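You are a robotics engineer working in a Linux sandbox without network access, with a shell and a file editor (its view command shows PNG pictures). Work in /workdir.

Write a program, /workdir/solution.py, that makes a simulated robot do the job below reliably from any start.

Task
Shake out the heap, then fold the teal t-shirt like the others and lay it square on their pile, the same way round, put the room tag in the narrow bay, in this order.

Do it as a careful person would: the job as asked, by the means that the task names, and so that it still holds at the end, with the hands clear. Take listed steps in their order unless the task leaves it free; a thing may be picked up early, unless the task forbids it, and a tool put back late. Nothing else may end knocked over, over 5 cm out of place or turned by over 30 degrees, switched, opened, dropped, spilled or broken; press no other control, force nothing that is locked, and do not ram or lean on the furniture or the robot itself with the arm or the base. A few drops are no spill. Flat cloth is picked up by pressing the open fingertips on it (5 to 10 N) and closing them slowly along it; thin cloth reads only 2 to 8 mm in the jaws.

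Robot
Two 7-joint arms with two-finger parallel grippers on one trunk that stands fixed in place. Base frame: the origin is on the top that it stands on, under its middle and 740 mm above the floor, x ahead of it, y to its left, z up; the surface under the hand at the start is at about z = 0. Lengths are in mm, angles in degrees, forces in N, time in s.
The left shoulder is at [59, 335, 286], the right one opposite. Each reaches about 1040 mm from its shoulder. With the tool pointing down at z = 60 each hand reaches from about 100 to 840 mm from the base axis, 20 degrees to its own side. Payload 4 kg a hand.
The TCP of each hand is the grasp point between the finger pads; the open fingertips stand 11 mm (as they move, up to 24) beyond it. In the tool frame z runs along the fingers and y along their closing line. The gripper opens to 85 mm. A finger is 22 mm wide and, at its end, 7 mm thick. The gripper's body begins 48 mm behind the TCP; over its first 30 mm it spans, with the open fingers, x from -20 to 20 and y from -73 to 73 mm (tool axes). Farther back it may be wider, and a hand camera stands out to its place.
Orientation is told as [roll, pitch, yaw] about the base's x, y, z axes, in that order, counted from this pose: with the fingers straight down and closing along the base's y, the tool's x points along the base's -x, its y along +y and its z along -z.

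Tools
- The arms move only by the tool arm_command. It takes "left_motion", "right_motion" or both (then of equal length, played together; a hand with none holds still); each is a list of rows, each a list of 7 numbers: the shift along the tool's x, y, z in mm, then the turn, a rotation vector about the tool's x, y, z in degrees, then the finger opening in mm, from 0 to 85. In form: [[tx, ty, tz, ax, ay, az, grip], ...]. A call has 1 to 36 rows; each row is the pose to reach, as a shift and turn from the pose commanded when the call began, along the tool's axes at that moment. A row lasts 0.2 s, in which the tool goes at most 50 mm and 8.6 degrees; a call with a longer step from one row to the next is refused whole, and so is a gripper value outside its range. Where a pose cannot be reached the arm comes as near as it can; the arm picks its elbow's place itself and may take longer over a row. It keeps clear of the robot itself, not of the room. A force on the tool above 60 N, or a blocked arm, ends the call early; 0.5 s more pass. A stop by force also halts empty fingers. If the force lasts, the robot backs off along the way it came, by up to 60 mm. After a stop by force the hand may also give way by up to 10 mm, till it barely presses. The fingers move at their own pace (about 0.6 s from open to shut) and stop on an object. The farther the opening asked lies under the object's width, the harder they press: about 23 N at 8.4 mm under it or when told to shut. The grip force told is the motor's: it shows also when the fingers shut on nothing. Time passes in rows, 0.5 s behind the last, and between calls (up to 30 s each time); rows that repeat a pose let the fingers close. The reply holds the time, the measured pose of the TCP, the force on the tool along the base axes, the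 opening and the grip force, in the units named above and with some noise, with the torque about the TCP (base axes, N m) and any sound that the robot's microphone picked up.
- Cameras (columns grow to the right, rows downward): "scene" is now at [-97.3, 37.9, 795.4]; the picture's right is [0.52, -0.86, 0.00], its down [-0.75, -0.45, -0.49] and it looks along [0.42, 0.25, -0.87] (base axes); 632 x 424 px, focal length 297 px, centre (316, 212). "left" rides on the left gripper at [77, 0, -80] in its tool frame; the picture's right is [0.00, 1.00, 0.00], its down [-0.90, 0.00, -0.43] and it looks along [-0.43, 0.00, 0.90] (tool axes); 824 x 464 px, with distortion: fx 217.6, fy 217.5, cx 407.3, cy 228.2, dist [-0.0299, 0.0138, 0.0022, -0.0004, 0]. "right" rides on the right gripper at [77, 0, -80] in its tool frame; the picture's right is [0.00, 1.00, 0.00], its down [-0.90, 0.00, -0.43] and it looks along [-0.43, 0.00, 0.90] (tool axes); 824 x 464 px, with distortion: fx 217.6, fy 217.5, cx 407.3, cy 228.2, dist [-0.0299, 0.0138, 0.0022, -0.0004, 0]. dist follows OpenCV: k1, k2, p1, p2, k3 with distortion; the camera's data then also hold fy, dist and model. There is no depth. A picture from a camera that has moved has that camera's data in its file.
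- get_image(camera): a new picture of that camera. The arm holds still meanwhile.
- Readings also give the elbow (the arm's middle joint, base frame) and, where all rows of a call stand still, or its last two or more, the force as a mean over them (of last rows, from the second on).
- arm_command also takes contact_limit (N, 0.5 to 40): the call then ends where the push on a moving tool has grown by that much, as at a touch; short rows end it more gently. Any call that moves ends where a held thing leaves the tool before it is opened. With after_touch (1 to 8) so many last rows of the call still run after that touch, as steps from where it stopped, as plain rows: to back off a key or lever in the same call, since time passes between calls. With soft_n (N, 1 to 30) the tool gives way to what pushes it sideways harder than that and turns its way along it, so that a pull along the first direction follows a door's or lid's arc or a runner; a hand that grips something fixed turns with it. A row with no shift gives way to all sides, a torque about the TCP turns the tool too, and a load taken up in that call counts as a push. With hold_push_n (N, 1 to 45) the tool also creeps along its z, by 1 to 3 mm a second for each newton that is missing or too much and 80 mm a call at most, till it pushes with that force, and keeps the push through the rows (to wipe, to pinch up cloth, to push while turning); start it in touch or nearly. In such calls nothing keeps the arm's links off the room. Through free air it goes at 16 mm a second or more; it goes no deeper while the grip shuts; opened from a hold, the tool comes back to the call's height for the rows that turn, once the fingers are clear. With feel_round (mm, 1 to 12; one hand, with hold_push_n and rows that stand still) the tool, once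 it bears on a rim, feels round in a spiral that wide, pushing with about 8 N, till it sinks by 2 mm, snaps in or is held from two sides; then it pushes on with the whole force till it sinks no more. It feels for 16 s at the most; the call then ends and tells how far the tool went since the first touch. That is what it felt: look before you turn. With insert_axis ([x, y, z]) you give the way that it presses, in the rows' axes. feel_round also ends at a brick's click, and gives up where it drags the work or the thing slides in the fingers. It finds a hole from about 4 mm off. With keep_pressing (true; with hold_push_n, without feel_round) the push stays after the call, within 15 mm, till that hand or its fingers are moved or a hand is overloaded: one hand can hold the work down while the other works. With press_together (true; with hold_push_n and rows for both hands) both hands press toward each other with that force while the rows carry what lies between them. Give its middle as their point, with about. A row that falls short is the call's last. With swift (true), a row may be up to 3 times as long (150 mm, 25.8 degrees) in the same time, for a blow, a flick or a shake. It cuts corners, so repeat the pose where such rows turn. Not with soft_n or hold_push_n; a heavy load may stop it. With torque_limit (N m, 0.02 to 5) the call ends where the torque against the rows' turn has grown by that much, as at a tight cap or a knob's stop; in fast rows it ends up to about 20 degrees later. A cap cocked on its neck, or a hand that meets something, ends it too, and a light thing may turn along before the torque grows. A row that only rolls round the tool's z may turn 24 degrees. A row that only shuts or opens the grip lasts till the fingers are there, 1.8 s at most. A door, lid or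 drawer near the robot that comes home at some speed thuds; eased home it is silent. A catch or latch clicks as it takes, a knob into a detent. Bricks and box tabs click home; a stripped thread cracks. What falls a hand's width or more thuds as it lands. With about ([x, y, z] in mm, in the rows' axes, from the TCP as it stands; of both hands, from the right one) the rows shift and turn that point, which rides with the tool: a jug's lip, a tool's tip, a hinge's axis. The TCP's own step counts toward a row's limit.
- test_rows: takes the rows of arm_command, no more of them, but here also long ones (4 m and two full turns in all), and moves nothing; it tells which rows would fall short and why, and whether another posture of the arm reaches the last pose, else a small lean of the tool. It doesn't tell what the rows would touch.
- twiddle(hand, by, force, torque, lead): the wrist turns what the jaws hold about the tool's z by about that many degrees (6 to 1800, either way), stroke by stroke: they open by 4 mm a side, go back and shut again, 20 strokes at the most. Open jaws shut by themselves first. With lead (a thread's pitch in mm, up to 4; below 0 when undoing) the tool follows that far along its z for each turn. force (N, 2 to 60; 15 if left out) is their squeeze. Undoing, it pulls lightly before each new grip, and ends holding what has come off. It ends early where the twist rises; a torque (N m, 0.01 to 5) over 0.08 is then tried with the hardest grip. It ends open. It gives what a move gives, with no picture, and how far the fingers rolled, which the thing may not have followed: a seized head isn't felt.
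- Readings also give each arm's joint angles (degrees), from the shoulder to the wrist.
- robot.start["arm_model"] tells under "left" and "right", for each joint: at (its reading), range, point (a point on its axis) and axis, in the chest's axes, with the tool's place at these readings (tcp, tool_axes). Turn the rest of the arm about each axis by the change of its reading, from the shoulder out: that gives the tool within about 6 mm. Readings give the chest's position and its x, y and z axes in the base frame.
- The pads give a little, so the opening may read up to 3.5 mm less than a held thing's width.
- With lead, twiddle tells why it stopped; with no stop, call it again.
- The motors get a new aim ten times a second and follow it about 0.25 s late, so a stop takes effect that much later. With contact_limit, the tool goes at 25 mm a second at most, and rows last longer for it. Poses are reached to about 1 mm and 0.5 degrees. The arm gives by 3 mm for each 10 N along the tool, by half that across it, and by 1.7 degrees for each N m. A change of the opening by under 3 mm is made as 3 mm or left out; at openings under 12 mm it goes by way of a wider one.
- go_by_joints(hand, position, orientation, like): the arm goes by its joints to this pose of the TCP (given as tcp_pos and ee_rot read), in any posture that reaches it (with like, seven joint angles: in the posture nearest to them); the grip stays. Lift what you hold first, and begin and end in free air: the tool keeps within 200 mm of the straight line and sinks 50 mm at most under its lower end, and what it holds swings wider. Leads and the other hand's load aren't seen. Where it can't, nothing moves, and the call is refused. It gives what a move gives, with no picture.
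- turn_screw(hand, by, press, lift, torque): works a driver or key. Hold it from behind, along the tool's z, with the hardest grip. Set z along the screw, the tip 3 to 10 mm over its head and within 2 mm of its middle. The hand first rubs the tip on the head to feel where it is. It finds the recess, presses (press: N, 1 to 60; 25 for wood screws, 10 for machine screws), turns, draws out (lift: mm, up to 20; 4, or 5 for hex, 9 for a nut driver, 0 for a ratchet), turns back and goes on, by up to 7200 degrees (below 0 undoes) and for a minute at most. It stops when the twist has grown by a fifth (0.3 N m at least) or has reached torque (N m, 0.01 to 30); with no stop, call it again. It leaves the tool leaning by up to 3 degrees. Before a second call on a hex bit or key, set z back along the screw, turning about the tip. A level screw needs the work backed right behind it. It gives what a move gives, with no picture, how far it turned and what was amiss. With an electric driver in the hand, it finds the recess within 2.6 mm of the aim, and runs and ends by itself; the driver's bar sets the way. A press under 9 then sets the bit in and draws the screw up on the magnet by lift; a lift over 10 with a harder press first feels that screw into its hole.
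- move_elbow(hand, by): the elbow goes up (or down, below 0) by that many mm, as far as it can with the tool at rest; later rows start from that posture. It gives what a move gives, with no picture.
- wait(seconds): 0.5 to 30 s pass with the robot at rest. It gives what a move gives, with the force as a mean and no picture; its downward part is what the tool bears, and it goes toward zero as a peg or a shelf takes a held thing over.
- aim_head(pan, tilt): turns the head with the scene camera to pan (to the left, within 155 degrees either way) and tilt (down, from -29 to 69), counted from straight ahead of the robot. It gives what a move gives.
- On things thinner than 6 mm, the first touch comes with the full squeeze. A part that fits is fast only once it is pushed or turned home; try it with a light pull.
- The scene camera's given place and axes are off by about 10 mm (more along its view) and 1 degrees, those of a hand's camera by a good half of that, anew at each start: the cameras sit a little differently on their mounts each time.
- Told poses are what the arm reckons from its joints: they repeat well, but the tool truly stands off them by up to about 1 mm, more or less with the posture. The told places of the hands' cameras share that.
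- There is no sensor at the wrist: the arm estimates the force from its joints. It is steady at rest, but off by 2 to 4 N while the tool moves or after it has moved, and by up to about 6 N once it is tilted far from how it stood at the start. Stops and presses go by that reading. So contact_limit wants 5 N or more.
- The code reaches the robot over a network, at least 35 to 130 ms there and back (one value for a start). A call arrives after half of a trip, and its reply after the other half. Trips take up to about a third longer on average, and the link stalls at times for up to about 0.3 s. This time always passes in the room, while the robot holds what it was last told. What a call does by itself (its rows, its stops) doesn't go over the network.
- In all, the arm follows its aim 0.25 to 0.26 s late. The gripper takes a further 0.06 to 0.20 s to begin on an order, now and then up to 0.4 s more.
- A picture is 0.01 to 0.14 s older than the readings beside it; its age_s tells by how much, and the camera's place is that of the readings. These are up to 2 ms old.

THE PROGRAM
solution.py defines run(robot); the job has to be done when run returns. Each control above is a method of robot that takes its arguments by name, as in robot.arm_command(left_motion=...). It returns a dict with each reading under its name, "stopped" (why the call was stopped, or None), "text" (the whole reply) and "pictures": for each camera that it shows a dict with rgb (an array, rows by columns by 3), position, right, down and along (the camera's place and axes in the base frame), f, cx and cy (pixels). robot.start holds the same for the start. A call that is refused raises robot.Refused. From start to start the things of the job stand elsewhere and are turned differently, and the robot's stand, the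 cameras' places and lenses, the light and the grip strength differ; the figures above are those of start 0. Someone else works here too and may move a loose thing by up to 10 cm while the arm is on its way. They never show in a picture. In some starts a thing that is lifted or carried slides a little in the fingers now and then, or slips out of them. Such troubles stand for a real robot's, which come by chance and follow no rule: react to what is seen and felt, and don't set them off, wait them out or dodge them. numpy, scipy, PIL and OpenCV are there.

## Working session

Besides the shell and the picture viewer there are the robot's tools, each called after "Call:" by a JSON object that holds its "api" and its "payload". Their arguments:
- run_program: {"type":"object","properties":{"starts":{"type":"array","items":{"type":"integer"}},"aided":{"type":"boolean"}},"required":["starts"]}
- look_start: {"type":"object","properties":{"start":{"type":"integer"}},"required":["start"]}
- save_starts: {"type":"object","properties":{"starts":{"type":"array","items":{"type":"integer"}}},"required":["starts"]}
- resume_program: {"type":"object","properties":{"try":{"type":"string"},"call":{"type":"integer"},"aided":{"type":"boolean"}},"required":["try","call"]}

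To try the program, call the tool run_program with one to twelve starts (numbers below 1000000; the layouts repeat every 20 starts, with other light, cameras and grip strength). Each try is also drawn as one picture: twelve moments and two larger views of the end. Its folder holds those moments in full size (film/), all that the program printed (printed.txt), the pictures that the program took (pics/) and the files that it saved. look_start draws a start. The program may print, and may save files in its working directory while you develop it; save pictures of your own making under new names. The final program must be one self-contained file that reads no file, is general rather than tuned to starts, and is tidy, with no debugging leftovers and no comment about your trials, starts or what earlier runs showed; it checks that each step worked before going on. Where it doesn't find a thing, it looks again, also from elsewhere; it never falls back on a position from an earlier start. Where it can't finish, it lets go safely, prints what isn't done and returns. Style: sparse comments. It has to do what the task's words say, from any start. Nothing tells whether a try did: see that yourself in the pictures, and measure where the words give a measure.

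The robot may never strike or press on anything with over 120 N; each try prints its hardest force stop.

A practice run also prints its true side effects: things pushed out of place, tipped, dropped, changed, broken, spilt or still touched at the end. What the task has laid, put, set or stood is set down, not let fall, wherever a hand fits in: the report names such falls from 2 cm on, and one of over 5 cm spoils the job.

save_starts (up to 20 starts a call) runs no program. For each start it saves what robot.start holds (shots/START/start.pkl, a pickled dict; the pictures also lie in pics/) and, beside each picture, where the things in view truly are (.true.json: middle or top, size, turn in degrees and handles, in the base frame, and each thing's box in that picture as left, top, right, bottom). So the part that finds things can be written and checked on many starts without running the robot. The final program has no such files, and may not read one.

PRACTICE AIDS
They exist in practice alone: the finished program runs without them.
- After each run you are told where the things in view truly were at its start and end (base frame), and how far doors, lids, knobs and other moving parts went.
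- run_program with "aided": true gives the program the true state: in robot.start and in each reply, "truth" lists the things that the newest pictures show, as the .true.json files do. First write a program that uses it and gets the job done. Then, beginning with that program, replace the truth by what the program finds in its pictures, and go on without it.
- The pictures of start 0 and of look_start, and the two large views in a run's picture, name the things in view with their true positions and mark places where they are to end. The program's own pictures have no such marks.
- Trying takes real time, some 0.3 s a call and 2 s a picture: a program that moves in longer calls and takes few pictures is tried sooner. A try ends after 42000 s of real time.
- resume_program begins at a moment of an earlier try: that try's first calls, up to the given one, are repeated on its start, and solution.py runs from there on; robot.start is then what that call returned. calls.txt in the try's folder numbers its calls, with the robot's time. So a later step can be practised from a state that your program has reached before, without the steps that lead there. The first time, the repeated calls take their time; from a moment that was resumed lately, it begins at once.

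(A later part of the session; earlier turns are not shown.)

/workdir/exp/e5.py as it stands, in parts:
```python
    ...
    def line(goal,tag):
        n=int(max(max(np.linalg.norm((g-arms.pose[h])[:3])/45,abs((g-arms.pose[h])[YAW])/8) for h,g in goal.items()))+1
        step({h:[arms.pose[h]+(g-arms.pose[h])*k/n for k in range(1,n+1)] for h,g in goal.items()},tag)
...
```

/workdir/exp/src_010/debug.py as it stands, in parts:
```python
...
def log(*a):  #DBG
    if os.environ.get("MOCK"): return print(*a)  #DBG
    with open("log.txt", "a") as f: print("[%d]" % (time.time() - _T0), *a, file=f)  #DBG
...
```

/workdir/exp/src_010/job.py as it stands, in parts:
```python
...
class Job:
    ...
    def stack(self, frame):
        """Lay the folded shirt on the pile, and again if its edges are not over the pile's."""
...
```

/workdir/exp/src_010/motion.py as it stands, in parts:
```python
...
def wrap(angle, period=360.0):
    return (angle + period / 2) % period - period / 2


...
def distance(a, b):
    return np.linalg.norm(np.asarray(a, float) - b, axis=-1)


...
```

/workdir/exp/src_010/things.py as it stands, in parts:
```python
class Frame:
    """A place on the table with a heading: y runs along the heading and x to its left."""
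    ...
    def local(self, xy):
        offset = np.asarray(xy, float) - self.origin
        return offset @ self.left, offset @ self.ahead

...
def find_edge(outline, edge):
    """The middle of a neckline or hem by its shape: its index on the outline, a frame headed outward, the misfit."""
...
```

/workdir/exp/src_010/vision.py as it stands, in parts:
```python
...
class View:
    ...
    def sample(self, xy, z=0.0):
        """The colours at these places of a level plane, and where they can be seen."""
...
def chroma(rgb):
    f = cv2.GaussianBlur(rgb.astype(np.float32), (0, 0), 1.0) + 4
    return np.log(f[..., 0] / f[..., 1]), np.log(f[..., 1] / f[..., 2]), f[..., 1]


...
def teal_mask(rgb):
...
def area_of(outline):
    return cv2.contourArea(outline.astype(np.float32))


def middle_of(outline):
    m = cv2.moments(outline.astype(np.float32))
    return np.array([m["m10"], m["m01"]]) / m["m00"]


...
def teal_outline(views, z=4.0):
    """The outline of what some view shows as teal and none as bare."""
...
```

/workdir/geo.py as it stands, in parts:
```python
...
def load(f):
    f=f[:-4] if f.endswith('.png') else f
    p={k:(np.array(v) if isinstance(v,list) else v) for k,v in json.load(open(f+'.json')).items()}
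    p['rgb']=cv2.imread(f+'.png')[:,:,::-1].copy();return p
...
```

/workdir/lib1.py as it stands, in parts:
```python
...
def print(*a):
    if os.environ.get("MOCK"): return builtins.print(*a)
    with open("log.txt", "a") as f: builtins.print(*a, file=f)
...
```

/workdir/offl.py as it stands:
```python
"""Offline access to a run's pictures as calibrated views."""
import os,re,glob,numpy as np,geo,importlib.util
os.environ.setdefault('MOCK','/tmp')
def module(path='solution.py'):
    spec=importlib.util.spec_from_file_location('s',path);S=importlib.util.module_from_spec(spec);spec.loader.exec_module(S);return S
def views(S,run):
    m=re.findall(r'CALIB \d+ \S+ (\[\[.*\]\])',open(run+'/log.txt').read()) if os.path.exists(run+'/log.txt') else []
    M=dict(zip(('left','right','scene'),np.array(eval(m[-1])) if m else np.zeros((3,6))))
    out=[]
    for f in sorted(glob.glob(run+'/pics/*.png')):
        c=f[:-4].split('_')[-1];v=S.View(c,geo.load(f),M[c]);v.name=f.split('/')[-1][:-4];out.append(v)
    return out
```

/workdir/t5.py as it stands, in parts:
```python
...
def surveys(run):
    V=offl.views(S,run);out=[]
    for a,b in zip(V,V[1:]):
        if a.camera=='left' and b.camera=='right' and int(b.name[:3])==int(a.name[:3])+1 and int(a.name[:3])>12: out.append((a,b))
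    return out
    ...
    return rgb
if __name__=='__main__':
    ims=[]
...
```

View /workdir/view/a.png

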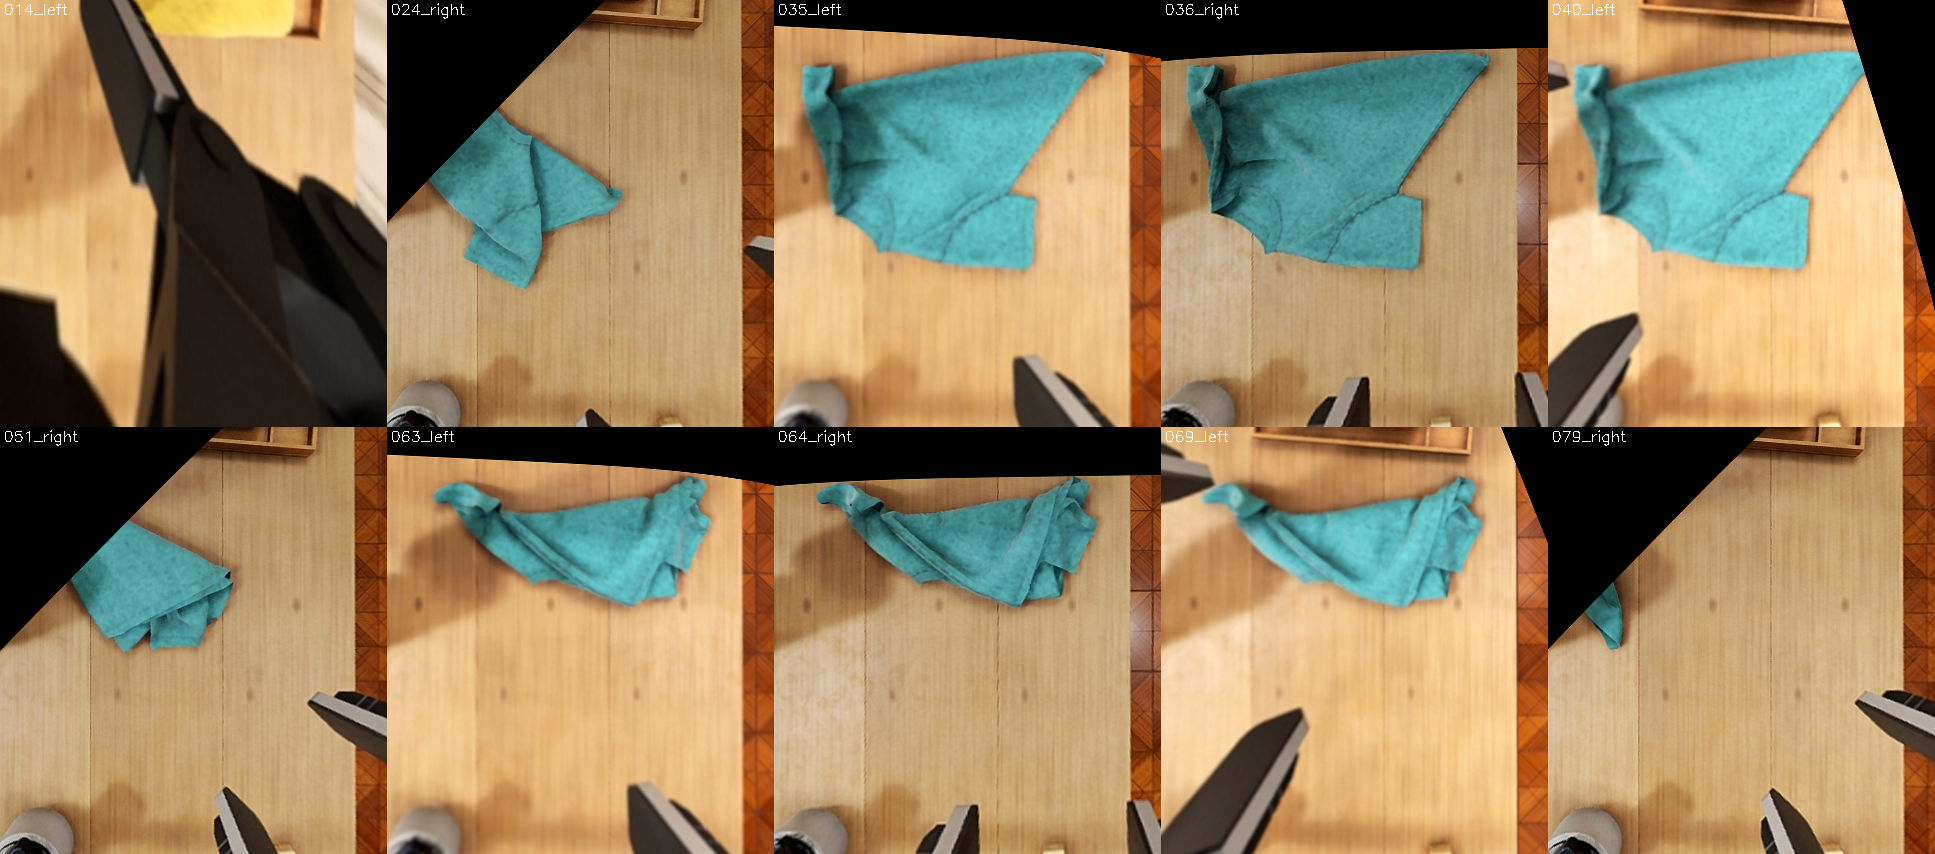

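```bash
cd /workdir && cat > t6.py <<'E'
import t5,pickle,glob,numpy as np,cv2
S=t5.S
D=[]
for run in sorted(glob.glob('runs/0*')):
    if run[5:8] in('002',): continue
    try: P=t5.surveys(run)
    except Exception as e: print(run,e);continue
    for a,b in P:
        o=S.teal_outline([a,b])
        if o is None or S.area_of(o)<45000: continue
        D.append((run[5:],a.name,b.name,o))
pickle.dump(D,open('exp/outl.pkl','wb'));print(len(D))
E
time python t6.py && python - <<'E'
import t5,pickle,numpy as np,cv2
S=t5.S
D=pickle.load(open('exp/outl.pkl','rb'));ims=[]
for k,(run,a,b,o) in enumerate(D):
    im=np.zeros((150,150,3),np.uint8);c=S.middle_of(o)
    f=lambda p:np.int32(np.stack([75-((p-c)@[-1,1])/2**.5/4.2,80-((p-c)@[1,1])/2**.5/4.2],-1))
    cv2.fillPoly(im,[f(o)],(120,110,20))
    i,n,m=S.find_edge(o,S.NECKLINE);j,h,mh=S.find_edge(o,S.HEMLINE)
    cv2.circle(im,tuple(f(o[i]).tolist()),3,(0,0,255),-1)
    if mh<8: cv2.circle(im,tuple(f(o[j]).tolist()),3,(0,255,0),-1)
    cv2.putText(im,'%d %s %s'%(k,run.replace('start',''),a[:3]),(1,9),0,.33,(255,255,255));cv2.putText(im,'n%.1f h%.1f'%(m,mh),(1,147),0,.36,(0,255,255));ims.append(im)
while len(ims)%13: ims.append(ims[0]*0)
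cv2.imwrite('view/a.png',np.vstack([np.hstack(ims[i:i+13]) for i in range(0,len(ims),13)]))
E
```

```text
94
real	0m19.649s
user	0m18.840s
sys	0m1.257s
```

View /workdir/view/a.png

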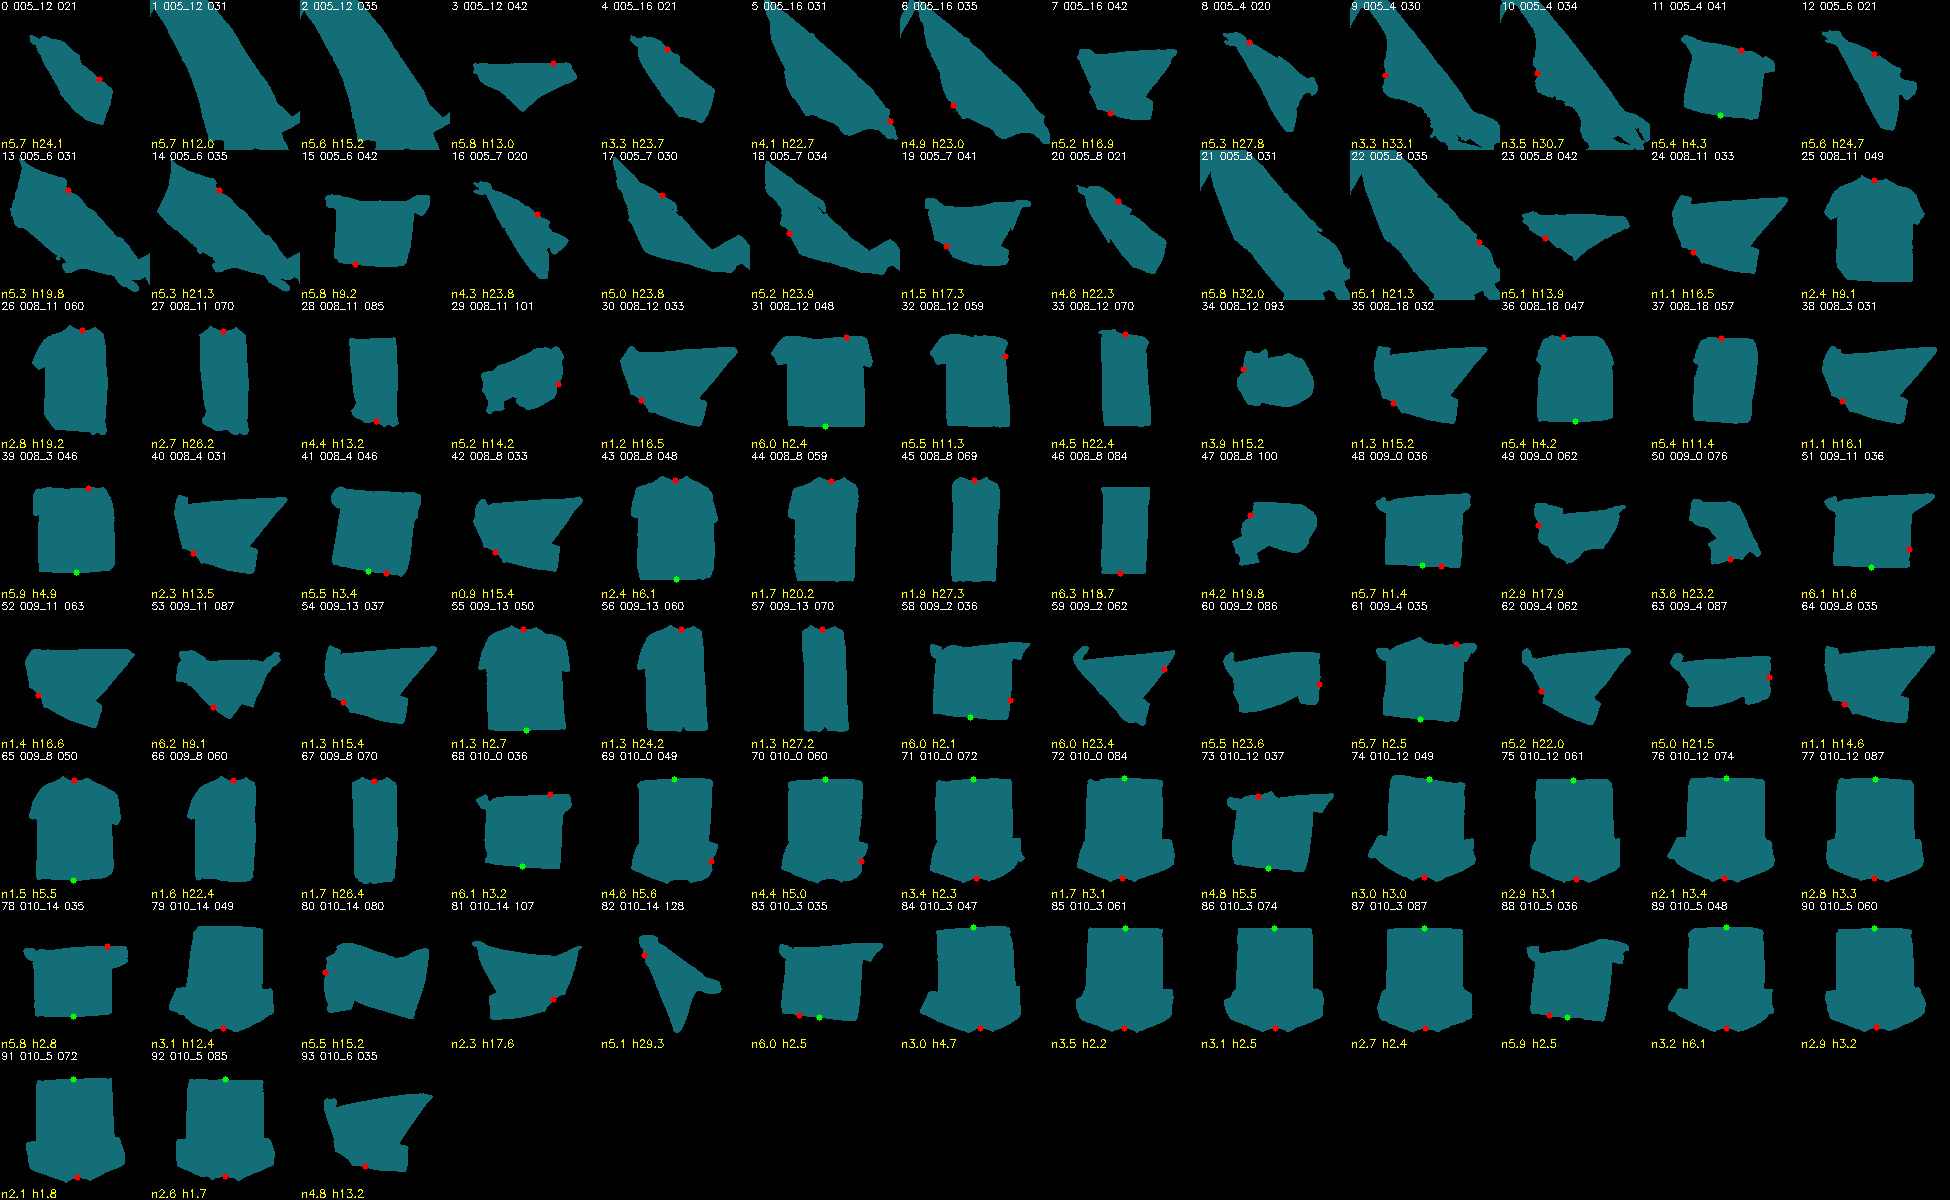

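```bash
cd /workdir && python - <<'E'
import t5,pickle,numpy as np,cv2
S=t5.S
D=pickle.load(open('exp/outl.pkl','rb'))
im=np.zeros((640,1800,3),np.uint8)
for g,ks in enumerate(([24,30,35,38,40,42,52,54,64],[71,72,74,75,76,77,84,85,86,87,89,90,91,92],[25,43,55,65])):
    for x in range(-250,251,50): cv2.line(im,(g*600+300+x,0),(g*600+300+x,640),(50,50,50)); cv2.putText(im,str(x),(g*600+290+x,12),0,.35,(255,255,255))
    for y in range(0,-501,-50): cv2.line(im,(g*600,80-y),(g*600+600,80-y),(50,50,50)); cv2.putText(im,str(y),(g*600,80-y),0,.35,(255,255,255))
    for k in ks:
        o=D[k][3];i,n,m=S.find_edge(o,S.NECKLINE);x,y=n.local(o)
        cv2.polylines(im,[np.int32(np.stack([g*600+300-x,80-y],1)*8)],True,np.random.randint(90,255,3).tolist(),1,cv2.LINE_AA,3)
cv2.imwrite('view/a.png',im)
E
```

```text
(no output)
```

View /workdir/view/a.png

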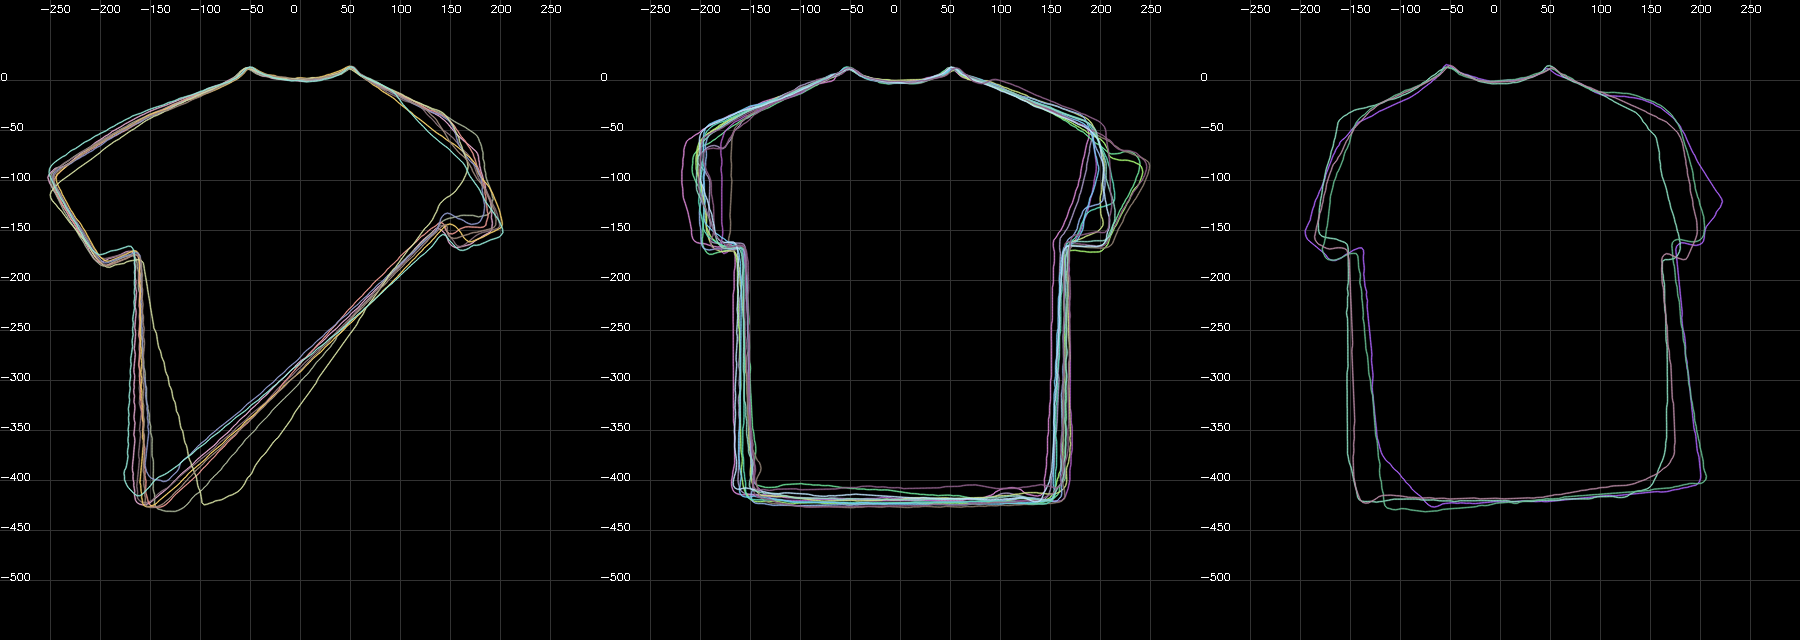

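```bash
cd /workdir && cat > t7.py <<'E'
import t5,pickle,numpy as np,cv2,time
S=t5.S
from types import SimpleNamespace
HALF=np.array([(0,0),(27,2),(52,13),(66,2),(160,-42),(248,-95),(197,-182),(163,-171),(160,-420),(0,-421)],float)
def evenly(points,step):
    points=np.vstack([points,points[:1]])
    run=np.r_[0,np.cumsum(np.linalg.norm(np.diff(points,axis=0),axis=1))]
    at=np.linspace(0,run[-1],int(run[-1]/step),endpoint=False)
    return np.stack([np.interp(at,run,points[:,k]) for k in(0,1)],1)
def fit_shirt(outline):
    shape=evenly(np.vstack([HALF,HALF[-2:0:-1]*(-1,1)]),6)@[1j,1]
    edge=outline[::2]@[1,1j];middle=edge.mean()
    courses=[np.angle(np.roll(p,-2)-np.roll(p,2),True) for p in(edge,shape)]
    twist=courses[0][:,None]-courses[1]
    found=[]
    for angle in range(0,360,2):
        i,j=np.nonzero(abs(S.wrap(twist-angle))<15)
        votes=edge[i]-middle-shape[j]*np.exp(1j*np.radians(angle))
        count=cv2.GaussianBlur(np.histogram2d(votes.real,votes.imag,200,[(-400,400)]*2)[0],(0,0),1.5)
        found.append((count.max(),angle,4*np.array(np.unravel_index(count.argmax(),count.shape))-398))
    best,angle,off=max(found,key=lambda f:f[0])
    return S.Frame(off+(middle.real,middle.imag),angle),best*6*4*6*2.5/6/ 1,shape
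if __name__=='__main__':
  D=pickle.load(open('exp/outl.pkl','rb'));ims=[]
  for k,(run,a,b,o) in enumerate(D):
    if k<24 and k not in(3,7,11,15,19,23): continue
    t=time.time();F,best,shape=fit_shirt(o);t=time.time()-t
    im=np.zeros((160,160,3),np.uint8);c=S.middle_of(o)
    f=lambda p:np.int32(np.stack([80-((p-c)@[-1,1])/2**.5/4.2,80-((p-c)@[1,1])/2**.5/4.2],-1))
    cv2.fillPoly(im,[f(o)],(120,110,20));P=F.at(shape.imag,shape.real)
    cv2.polylines(im,[f(P)],True,(0,0,255))
    gap=S.distance(P[:,None],o).min(1)
    g=lambda x,y:S.distance(o,F.at(x,y)).min()
    cv2.putText(im,'%d %s'%(k,run.replace('start','')),(1,9),0,.33,(255,255,255));cv2.putText(im,'%d n%d h%d'%(6*(gap<9).sum(),max(g(x,y) for x,y in((0,0),(52,13),(-52,13))),max(g(x,-420) for x in(-132,-66,0,66,132))),(1,157),0,.36,(0,255,255));ims.append(im)
  print(t)
  while len(ims)%12: ims.append(ims[0]*0)
  cv2.imwrite('view/a.png',np.vstack([np.hstack(ims[i:i+12]) for i in range(0,len(ims),12)]))
E
python t7.py
```

```text
0.19668841361999512
```

View /workdir/view/a.png

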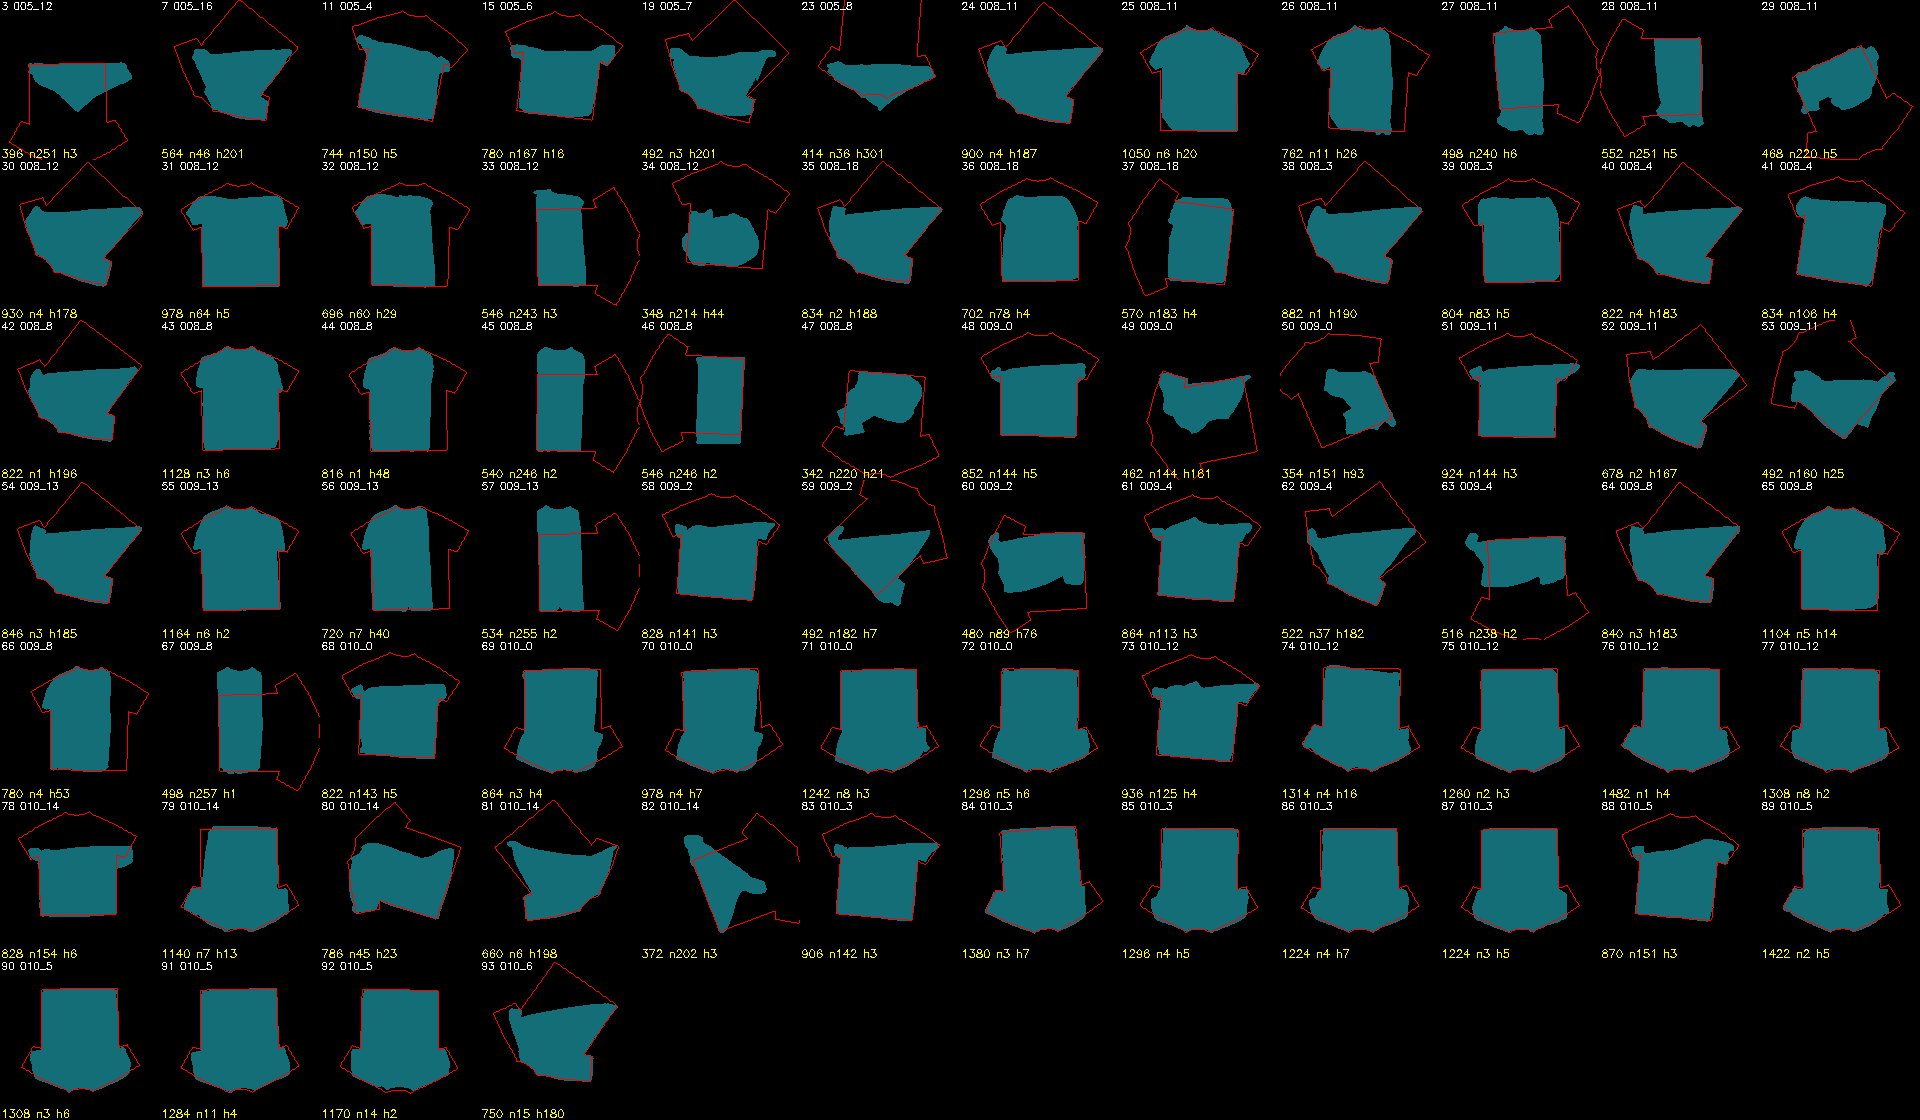

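```bash
cd /workdir && cat > t8.py <<'E'
import t5,t7,pickle,numpy as np,cv2,offl
S=t5.S
D=pickle.load(open('exp/outl.pkl','rb'))
FRONT=[24,30,35,38,40,42,52,54,64,93,81,69,70,71,72,74,75,76,77,79,84,85,86,87,89,90,91,92];BACK=[25,26,27,43,44,45,55,56,57,65,66,67]
def neck_near(o,F):
    edge=S.NECKLINE
    steps=np.arange(-24,25)
    shape=np.interp(abs(3*steps),edge[0],edge[2])+1j*np.sign(steps)*np.interp(abs(3*steps),edge[0],edge[1])
    pieces=(o@[1,1j])[(np.arange(len(o))[:,None]+steps)%len(o)]
    centred,model=pieces-pieces.mean(1,keepdims=True),shape-shape.mean()
    turn=np.exp(1j*np.angle(centred@model.conj()));mis=np.sqrt((abs(centred-turn[:,None]*model)**2).mean(1))
    if F is not None: mis[S.distance(o,F.origin)>35]=99
    i=mis.argmin();org=pieces[i].mean()-turn[i]*shape.mean()
    return S.Frame((org.real,org.imag),np.degrees(np.angle(turn[i]))),mis[i]
out=[];cache={}
for lab,ks in((1,FRONT),(0,BACK)):
    for k in ks:
        run,a,b,o=D[k]
        if run not in cache: cache={run:{v.name:v for v in offl.views(S,'runs/'+run)}}
        F=t7.fit_shirt(o)[0] if lab else None
        n,m=neck_near(o,F)
        for v in(a,b):
            X,Y=np.meshgrid(np.arange(100,-100.1,-1.5),np.arange(30,-100,-1.5))
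            rgb,seen=cache[run][v].sample(n.at(X,Y),3);out.append((lab,k,v,m,rgb,seen))
pickle.dump(out,open('exp/necks.pkl','wb'))
E
python t8.py && python - <<'E'
import pickle,numpy as np,cv2,t5
S=t5.S
N=pickle.load(open('exp/necks.pkl','rb'));ims=[]
print([(k,round(m,1)) for l,k,v,m,r,s in N[::2]])
for lab in(1,0):
    A=[]
    for l,k,v,m,rgb,seen in N:
        if l!=lab or S.teal_mask(rgb)[25:70,25:110].mean()<.99: continue
        light=np.log(S.chroma(rgb)[2]);A.append(np.clip(cv2.GaussianBlur(light,(0,0),3)-light,-.05,.05))
    a=np.mean(A,0);print(len(A));im=cv2.resize(np.uint8(np.clip(128-a*6000,0,255)),None,fx=6,fy=6,interpolation=cv2.INTER_CUBIC);im=cv2.cvtColor(im,cv2.COLOR_GRAY2BGR)
    for x in range(-80,81,20):
        for y in range(20,-91,-10): cv2.circle(im,(int((100-x)*4+3),int((30-y)*4+3)),1,(0,0,255) if x and y else (0,255,0),-1)
    ims.append(im)
cv2.imwrite('view/a.png',np.hstack(ims))
E
```

```text
[(24, np.float64(0.9)), (30, np.float64(1.1)), (35, np.float64(1.0)), (38, np.float64(1.2)), (40, np.float64(1.8)), (42, np.float64(0.9)), (52, np.float64(1.3)), (54, np.float64(1.2)), (64, np.float64(0.9)), (93, np.float64(4.8)), (81, np.float64(1.3)), (69, np.float64(2.5)), (70, np.float64(2.2)), (71, np.float64(1.2)), (72, np.float64(0.8)), (74, np.float64(2.1)), (75, np.float64(1.2)), (76, np.float64(1.2)), (77, np.float64(1.3)), (79, np.float64(1.7)), (84, np.float64(1.2)), (85, np.float64(1.6)), (86, np.float64(1.9)), (87, np.float64(1.2)), (89, np.float64(1.4)), (90, np.float64(1.4)), (91, np.float64(1.3)), (92, np.float64(1.7)), (25, np.float64(1.3)), (26, np.float64(2.2)), (27, np.float64(1.9)), (43, np.float64(2.3)), (44, np.float64(1.6)), (45, np.float64(1.6)), (55, np.float64(1.1)), (56, np.float64(0.8)), (57, np.float64(0.9)), (65, np.float64(1.4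)), (66, np.float64(1.4)), (67, np.float64(1.5))]
55
18
```

View /workdir/view/a.png

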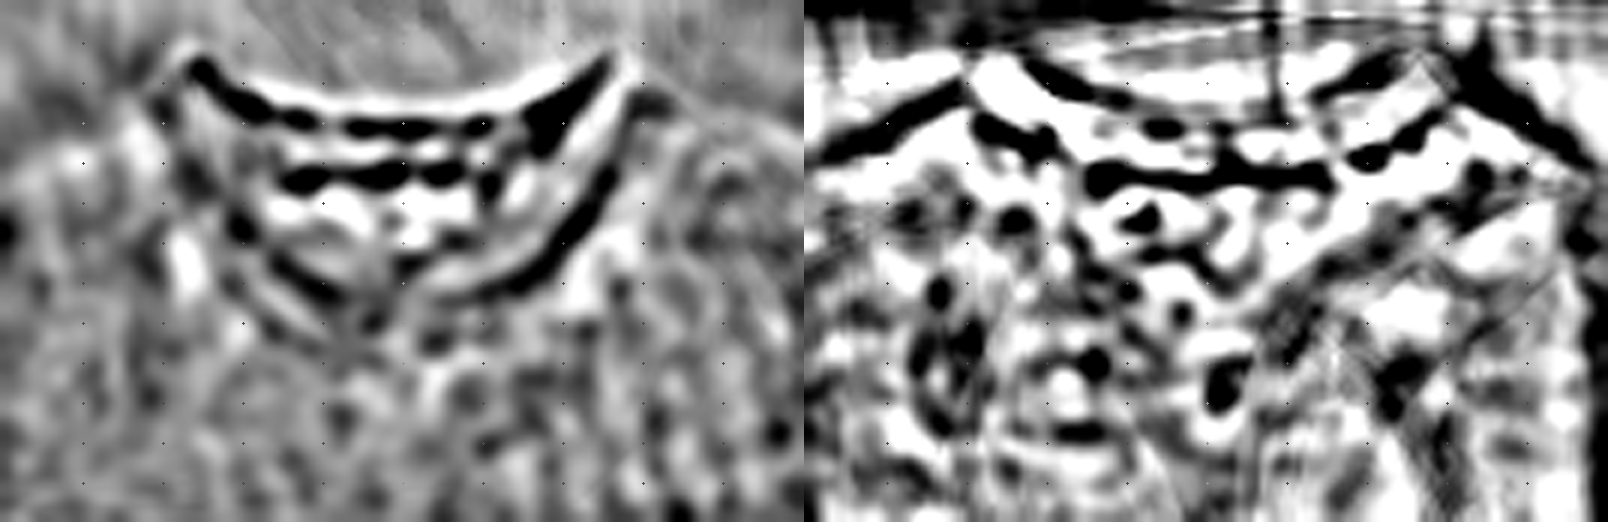

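```bash
cd /workdir && cat > t9.py <<'E'
import pickle,numpy as np,cv2,t5,itertools
S=t5.S
N=pickle.load(open('exp/necks.pkl','rb'))
def score(rgb,sig=3,clip=.04):
    light=np.log(S.chroma(rgb)[2]);v=cv2.GaussianBlur(light,(0,0),sig)-light
    sd=1.48*np.median(abs(v[30:,20:-20]));v=np.clip(v/sd,-2.5,2.5)
    t=np.radians(np.arange(-60,61,4.))
    dx,wide,deep=(g.reshape(-1,1) for g in np.meshgrid(np.arange(-8,9,2.),np.arange(52,65,3.),np.arange(42,61,2.)))
    s=np.linspace(-.85,.85,35)
    X=wide*s+dx*(1-.6*s*s);Y=-deep*(1-abs(s)**2.3)
    return cv2.remap(v.astype(np.float32),np.float32((100-X)/1.5),np.float32((30-Y)/1.5),1).mean(1).max()
for lab in(1,0):
    R={}
    for l,k,v,m,rgb,seen in N:
        if l==lab and S.teal_mask(rgb)[25:70,25:110].mean()>.99: R.setdefault(k,[]).append(round(float(score(rgb)),2))
    print(R)
E
python t9.py
```

```text
{24: [1.74, 1.72], 30: [1.51, 1.52], 35: [1.72, 1.56], 38: [1.56, 1.58], 40: [1.38, 1.44], 42: [1.59, 1.36], 52: [0.56, 0.57], 54: [1.52, 1.52], 64: [1.69, 1.67], 93: [1.01, 1.22], 81: [1.27, 1.18], 69: [1.81, 1.77], 70: [1.81, 1.63], 71: [1.75, 1.73], 72: [1.67, 1.68], 74: [1.82, 1.75], 75: [1.76, 1.77], 76: [1.81, 1.76], 77: [1.73, 1.76], 79: [1.65], 84: [1.63, 1.8], 85: [1.74, 1.8], 86: [1.7, 1.63], 87: [1.75, 1.68], 89: [1.75, 1.71], 90: [1.71, 1.69], 91: [1.74, 1.74], 92: [1.81, 1.74]}
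{25: [0.4], 26: [0.59], 27: [0.56], 43: [0.32], 44: [0.35], 45: [0.32], 55: [0.42, 0.38], 56: [0.51, 0.39], 57: [0.81, 0.81], 65: [0.37, 0.5], 66: [0.67, 0.65], 67: [0.79, 0.57]}
```

```bash
cd /workdir && for n in 0 5 12; do echo == $n; awk '/does not come to lie/{f=1} f' runs/010_start$n/log.txt | grep -vE 'TRUTH|ENDS' | sed -e 's/ q\[[^]]*\]//g' -e "s/{'swift': True}/sw/" | cut -c1-150 | sed -n 6,21p; done; python - <<'E'
import glob,cv2,numpy as np,re
ims=[]
for n,ks in((12,None),(14,None),(0,None)):
    fs=sorted(glob.glob(f'runs/010_start{n}/pics/*_left.png'));print([f[-12:-9] for f in fs[-9:]])
    for f in (fs[-2:] if n else fs[-7:-5]): ims.append(cv2.imread(f))
cv2.imwrite('view/a.png',np.vstack([np.hstack(ims[i:i+2]) for i in range(0,6,2)]))
E
```

```text
== 0
[2671] ELBOW left 23 194.5 [5.4, 32.3, 21.3, 66.0, -10.9, 83.7, 8.1]
[2673] BAY [677. 323.] 131.80989050135025 0.117
[2673] BAY [466. 559.] 310.55989050135025 0.042
[2683] MOVE 9 sw t=198.1 miss 2 l [130, -155, 171, -196, 0, 0] w 59.5 F [0.1, 1.2, -1.6] 
[2688] MOVE 1 sw t=200.1 miss 2 l [127, -156, 110, -197, 0, 0] w 85.2 F [0.5, 1.8, -0.9] 
[2689] TAG (array([ 128.9, -156.3]), 73, 73, 32)
[2692] MOVE 1 sw t=201.0 miss 1 l [129, -156, 69, -197, 0, 0] w 85.2 F [-0.8, 1.0, 0.2] 
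[2693] TAG (array([ 128.5, -156.8]), 73, 72, 32)
[2697] MOVE 2  t=202.1 miss 1 l [128, -156, 16, -197, 0, 0] w 85.2 F [-0.2, 0.8, 0.0] 
[2701] MOVE 1 {'contact_limit': 10} t=203.6 miss 9 l [129, -156, 4, -197, 0, 0] w 85.2 F [-1.9, 1.1, 1.5] 
TEXT stopped in row 1 (left hand): the force on the tool changed by as much as was asked; the commanded pose now lies on the row's line, as far along 
[2701] SETBACK a finger came down on the tag
[2707] MOVE 3  t=205.9 miss 1 l [129, -157, 4, -197, 0, 0] w 85.2 F [-2.3, 1.0, 0.3] r [328, -559, 290, -90, -6, 5] w 69.6 F [0.2, 1.0, -1.2] 
[2713] MOVE 4  t=208.0 miss 1 l [128, -157, 179, -197, 0, 0] w 85.2 F [-0.1, 0.9, -0.2] r [328, -559, 290, -90, -6, 5] w 69.6 F [0.2, 1.0, -1.1] 
[2715] MOVE 2 sw t=208.9 miss 1 r [330, -560, 290, -90, -6, 5] w 69.6 F [-0.1, 1.1, -0.5] 
[2722] MOVE 9 sw t=212.2 miss 3 l [588, 386, 272, -174, 0, 0] w 85.2 F [-0.4, 1.1, -1.5] 
== 5
[2862] BAY [709. 277.] 132.97176955082165 0.118
[2862] BAY [494. 507.] 311.72176955082165 0.038
[2871] MOVE 9 sw t=204.1 miss 3 l [134, -195, 168, -225, 0, 0] w 59.5 F [-0.6, 1.6, -1.6] 
[2875] MOVE 1 sw t=206.1 miss 2 l [130, -195, 110, -225, 0, 0] w 85.2 F [-0.2, 1.3, -1.0] 
[2877] TAG (array([ 130.9, -195.4]), 45, 72, 31)
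[2879] MOVE 1 sw t=207.0 miss 2 l [131, -197, 71, -225, 0, 0] w 85.2 F [-0.2, 1.2, -2.3] 
[2880] TAG (array([ 130.9, -195.4]), 45, 72, 31)
[2883] MOVE 2  t=208.2 miss 1 l [130, -195, 16, -225, 0, 0] w 85.2 F [-0.5, 0.9, -2.0] 
[2885] MOVE 1 {'contact_limit': 10} t=209.7 miss 1 l [132, -195, -6, -225, 0, 0] w 85.2 F [-1.2, 0.3, -0.9] 
[2889] MOVE 3  t=210.8 miss 0 l [131, -195, -5, -225, 0, 0] w 75.1 F [-0.9, 1.5, -1.5] 
[2893] MOVE 19  t=212.3 miss 546 l [245, -78, 42, -225, 0, 0] w 62.4 F [-1.1, -0.5, -1.5] 
TEXT stopped in row 5 (left hand): the held thing left the tool; the commanded pose is now the measured one | t: 212.3 | left joints allow a turn abou
[2893] SETBACK the load slipped out of the fingers
[2898] MOVE 3  t=214.4 miss 2 l [245, -78, 42, -225, 0, 0] w 72.5 F [-1.9, 0.6, -1.8] r [331, -559, 289, -90, -6, 5] w 70.1 F [0.6, -1.0, 0.0] 
[2901] MOVE 4  t=215.8 miss 1 l [245, -77, 180, -225, 0, 0] w 72.5 F [-2.0, 0.3, -0.9] r [331, -559, 289, -90, -6, 5] w 70.1 F [0.5, -0.8, 0.0] 
[2903] MOVE 2 sw t=216.7 miss 0 r [330, -560, 290, -90, -6, 5] w 70.1 F [1.5, -0.6, -0.1] 
== 12
[2357] BAY [755. 192.] 124.9067918448053 0.12
[2357] BAY [575. 452.] 305.1567918448053 0.037
[2366] MOVE 9 sw t=183.7 miss 5 l [225, -272, 168, -211, 0, 0] w 50.5 F [-1.2, -1.4, -1.7] 
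[2370] MOVE 1 sw t=185.8 miss 3 l [218, -272, 109, -211, 0, 0] w 85.2 F [0.4, -1.4, -0.3] 
[2372] TAG (array([ 221. , -272.9]), 58, 72, 31)
[2374] MOVE 1 sw t=186.9 miss 0 l [221, -273, 70, -211, 0, 0] w 85.2 F [-0.9, -1.6, -1.0] 
[2375] TAG None
[2375] SETBACK the tag is not where it was
[2378] MOVE 3  t=188.4 miss 0 l [221, -273, 70, -211, 0, 0] w 85.2 F [-0.9, -1.6, -0.9] r [330, -560, 290, -90, -6, 5] w 60.0 F [-1.1, -2.0, 0.4] 
[2380] MOVE 3  t=189.6 miss 1 l [221, -273, 180, -211, 0, 0] w 85.2 F [-1.0, -1.2, -1.4] r [330, -560, 290, -90, -6, 5] w 60.0 F [-1.1, -2.1, 0.3] 
[2382] MOVE 2 sw t=190.5 miss 1 r [330, -560, 290, -90, -6, 5] w 60.0 F [-1.1, -2.0, 0.3] 
[2389] MOVE 9 sw t=193.4 miss 2 l [682, 273, 270, -185, 0, 0] w 85.2 F [0.2, -0.4, -2.1] 
[2390] BAY [755. 191.] 124.9067918448053 0.119
[2390] BAY [576. 448.] 305.6567918448053 0.037
[2399] MOVE 9 sw t=197.3 miss 2 l [223, -270, 171, -211, 0, 0] w 85.2 F [-1.5, -1.1, -0.9] 
[2402] MOVE 1 sw t=198.8 miss 2 l [219, -272, 110, -211, 0, 0] w 85.2 F [-0.2, -0.2, -1.9] 
['101', '105', '107', '113', '117', '119', '125', '129', '131']
['155', '158', '160', '165', '168', '170', '175', '178', '180']
['088', '112', '116', '118', '126', '130', '132', '138', '144']
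```

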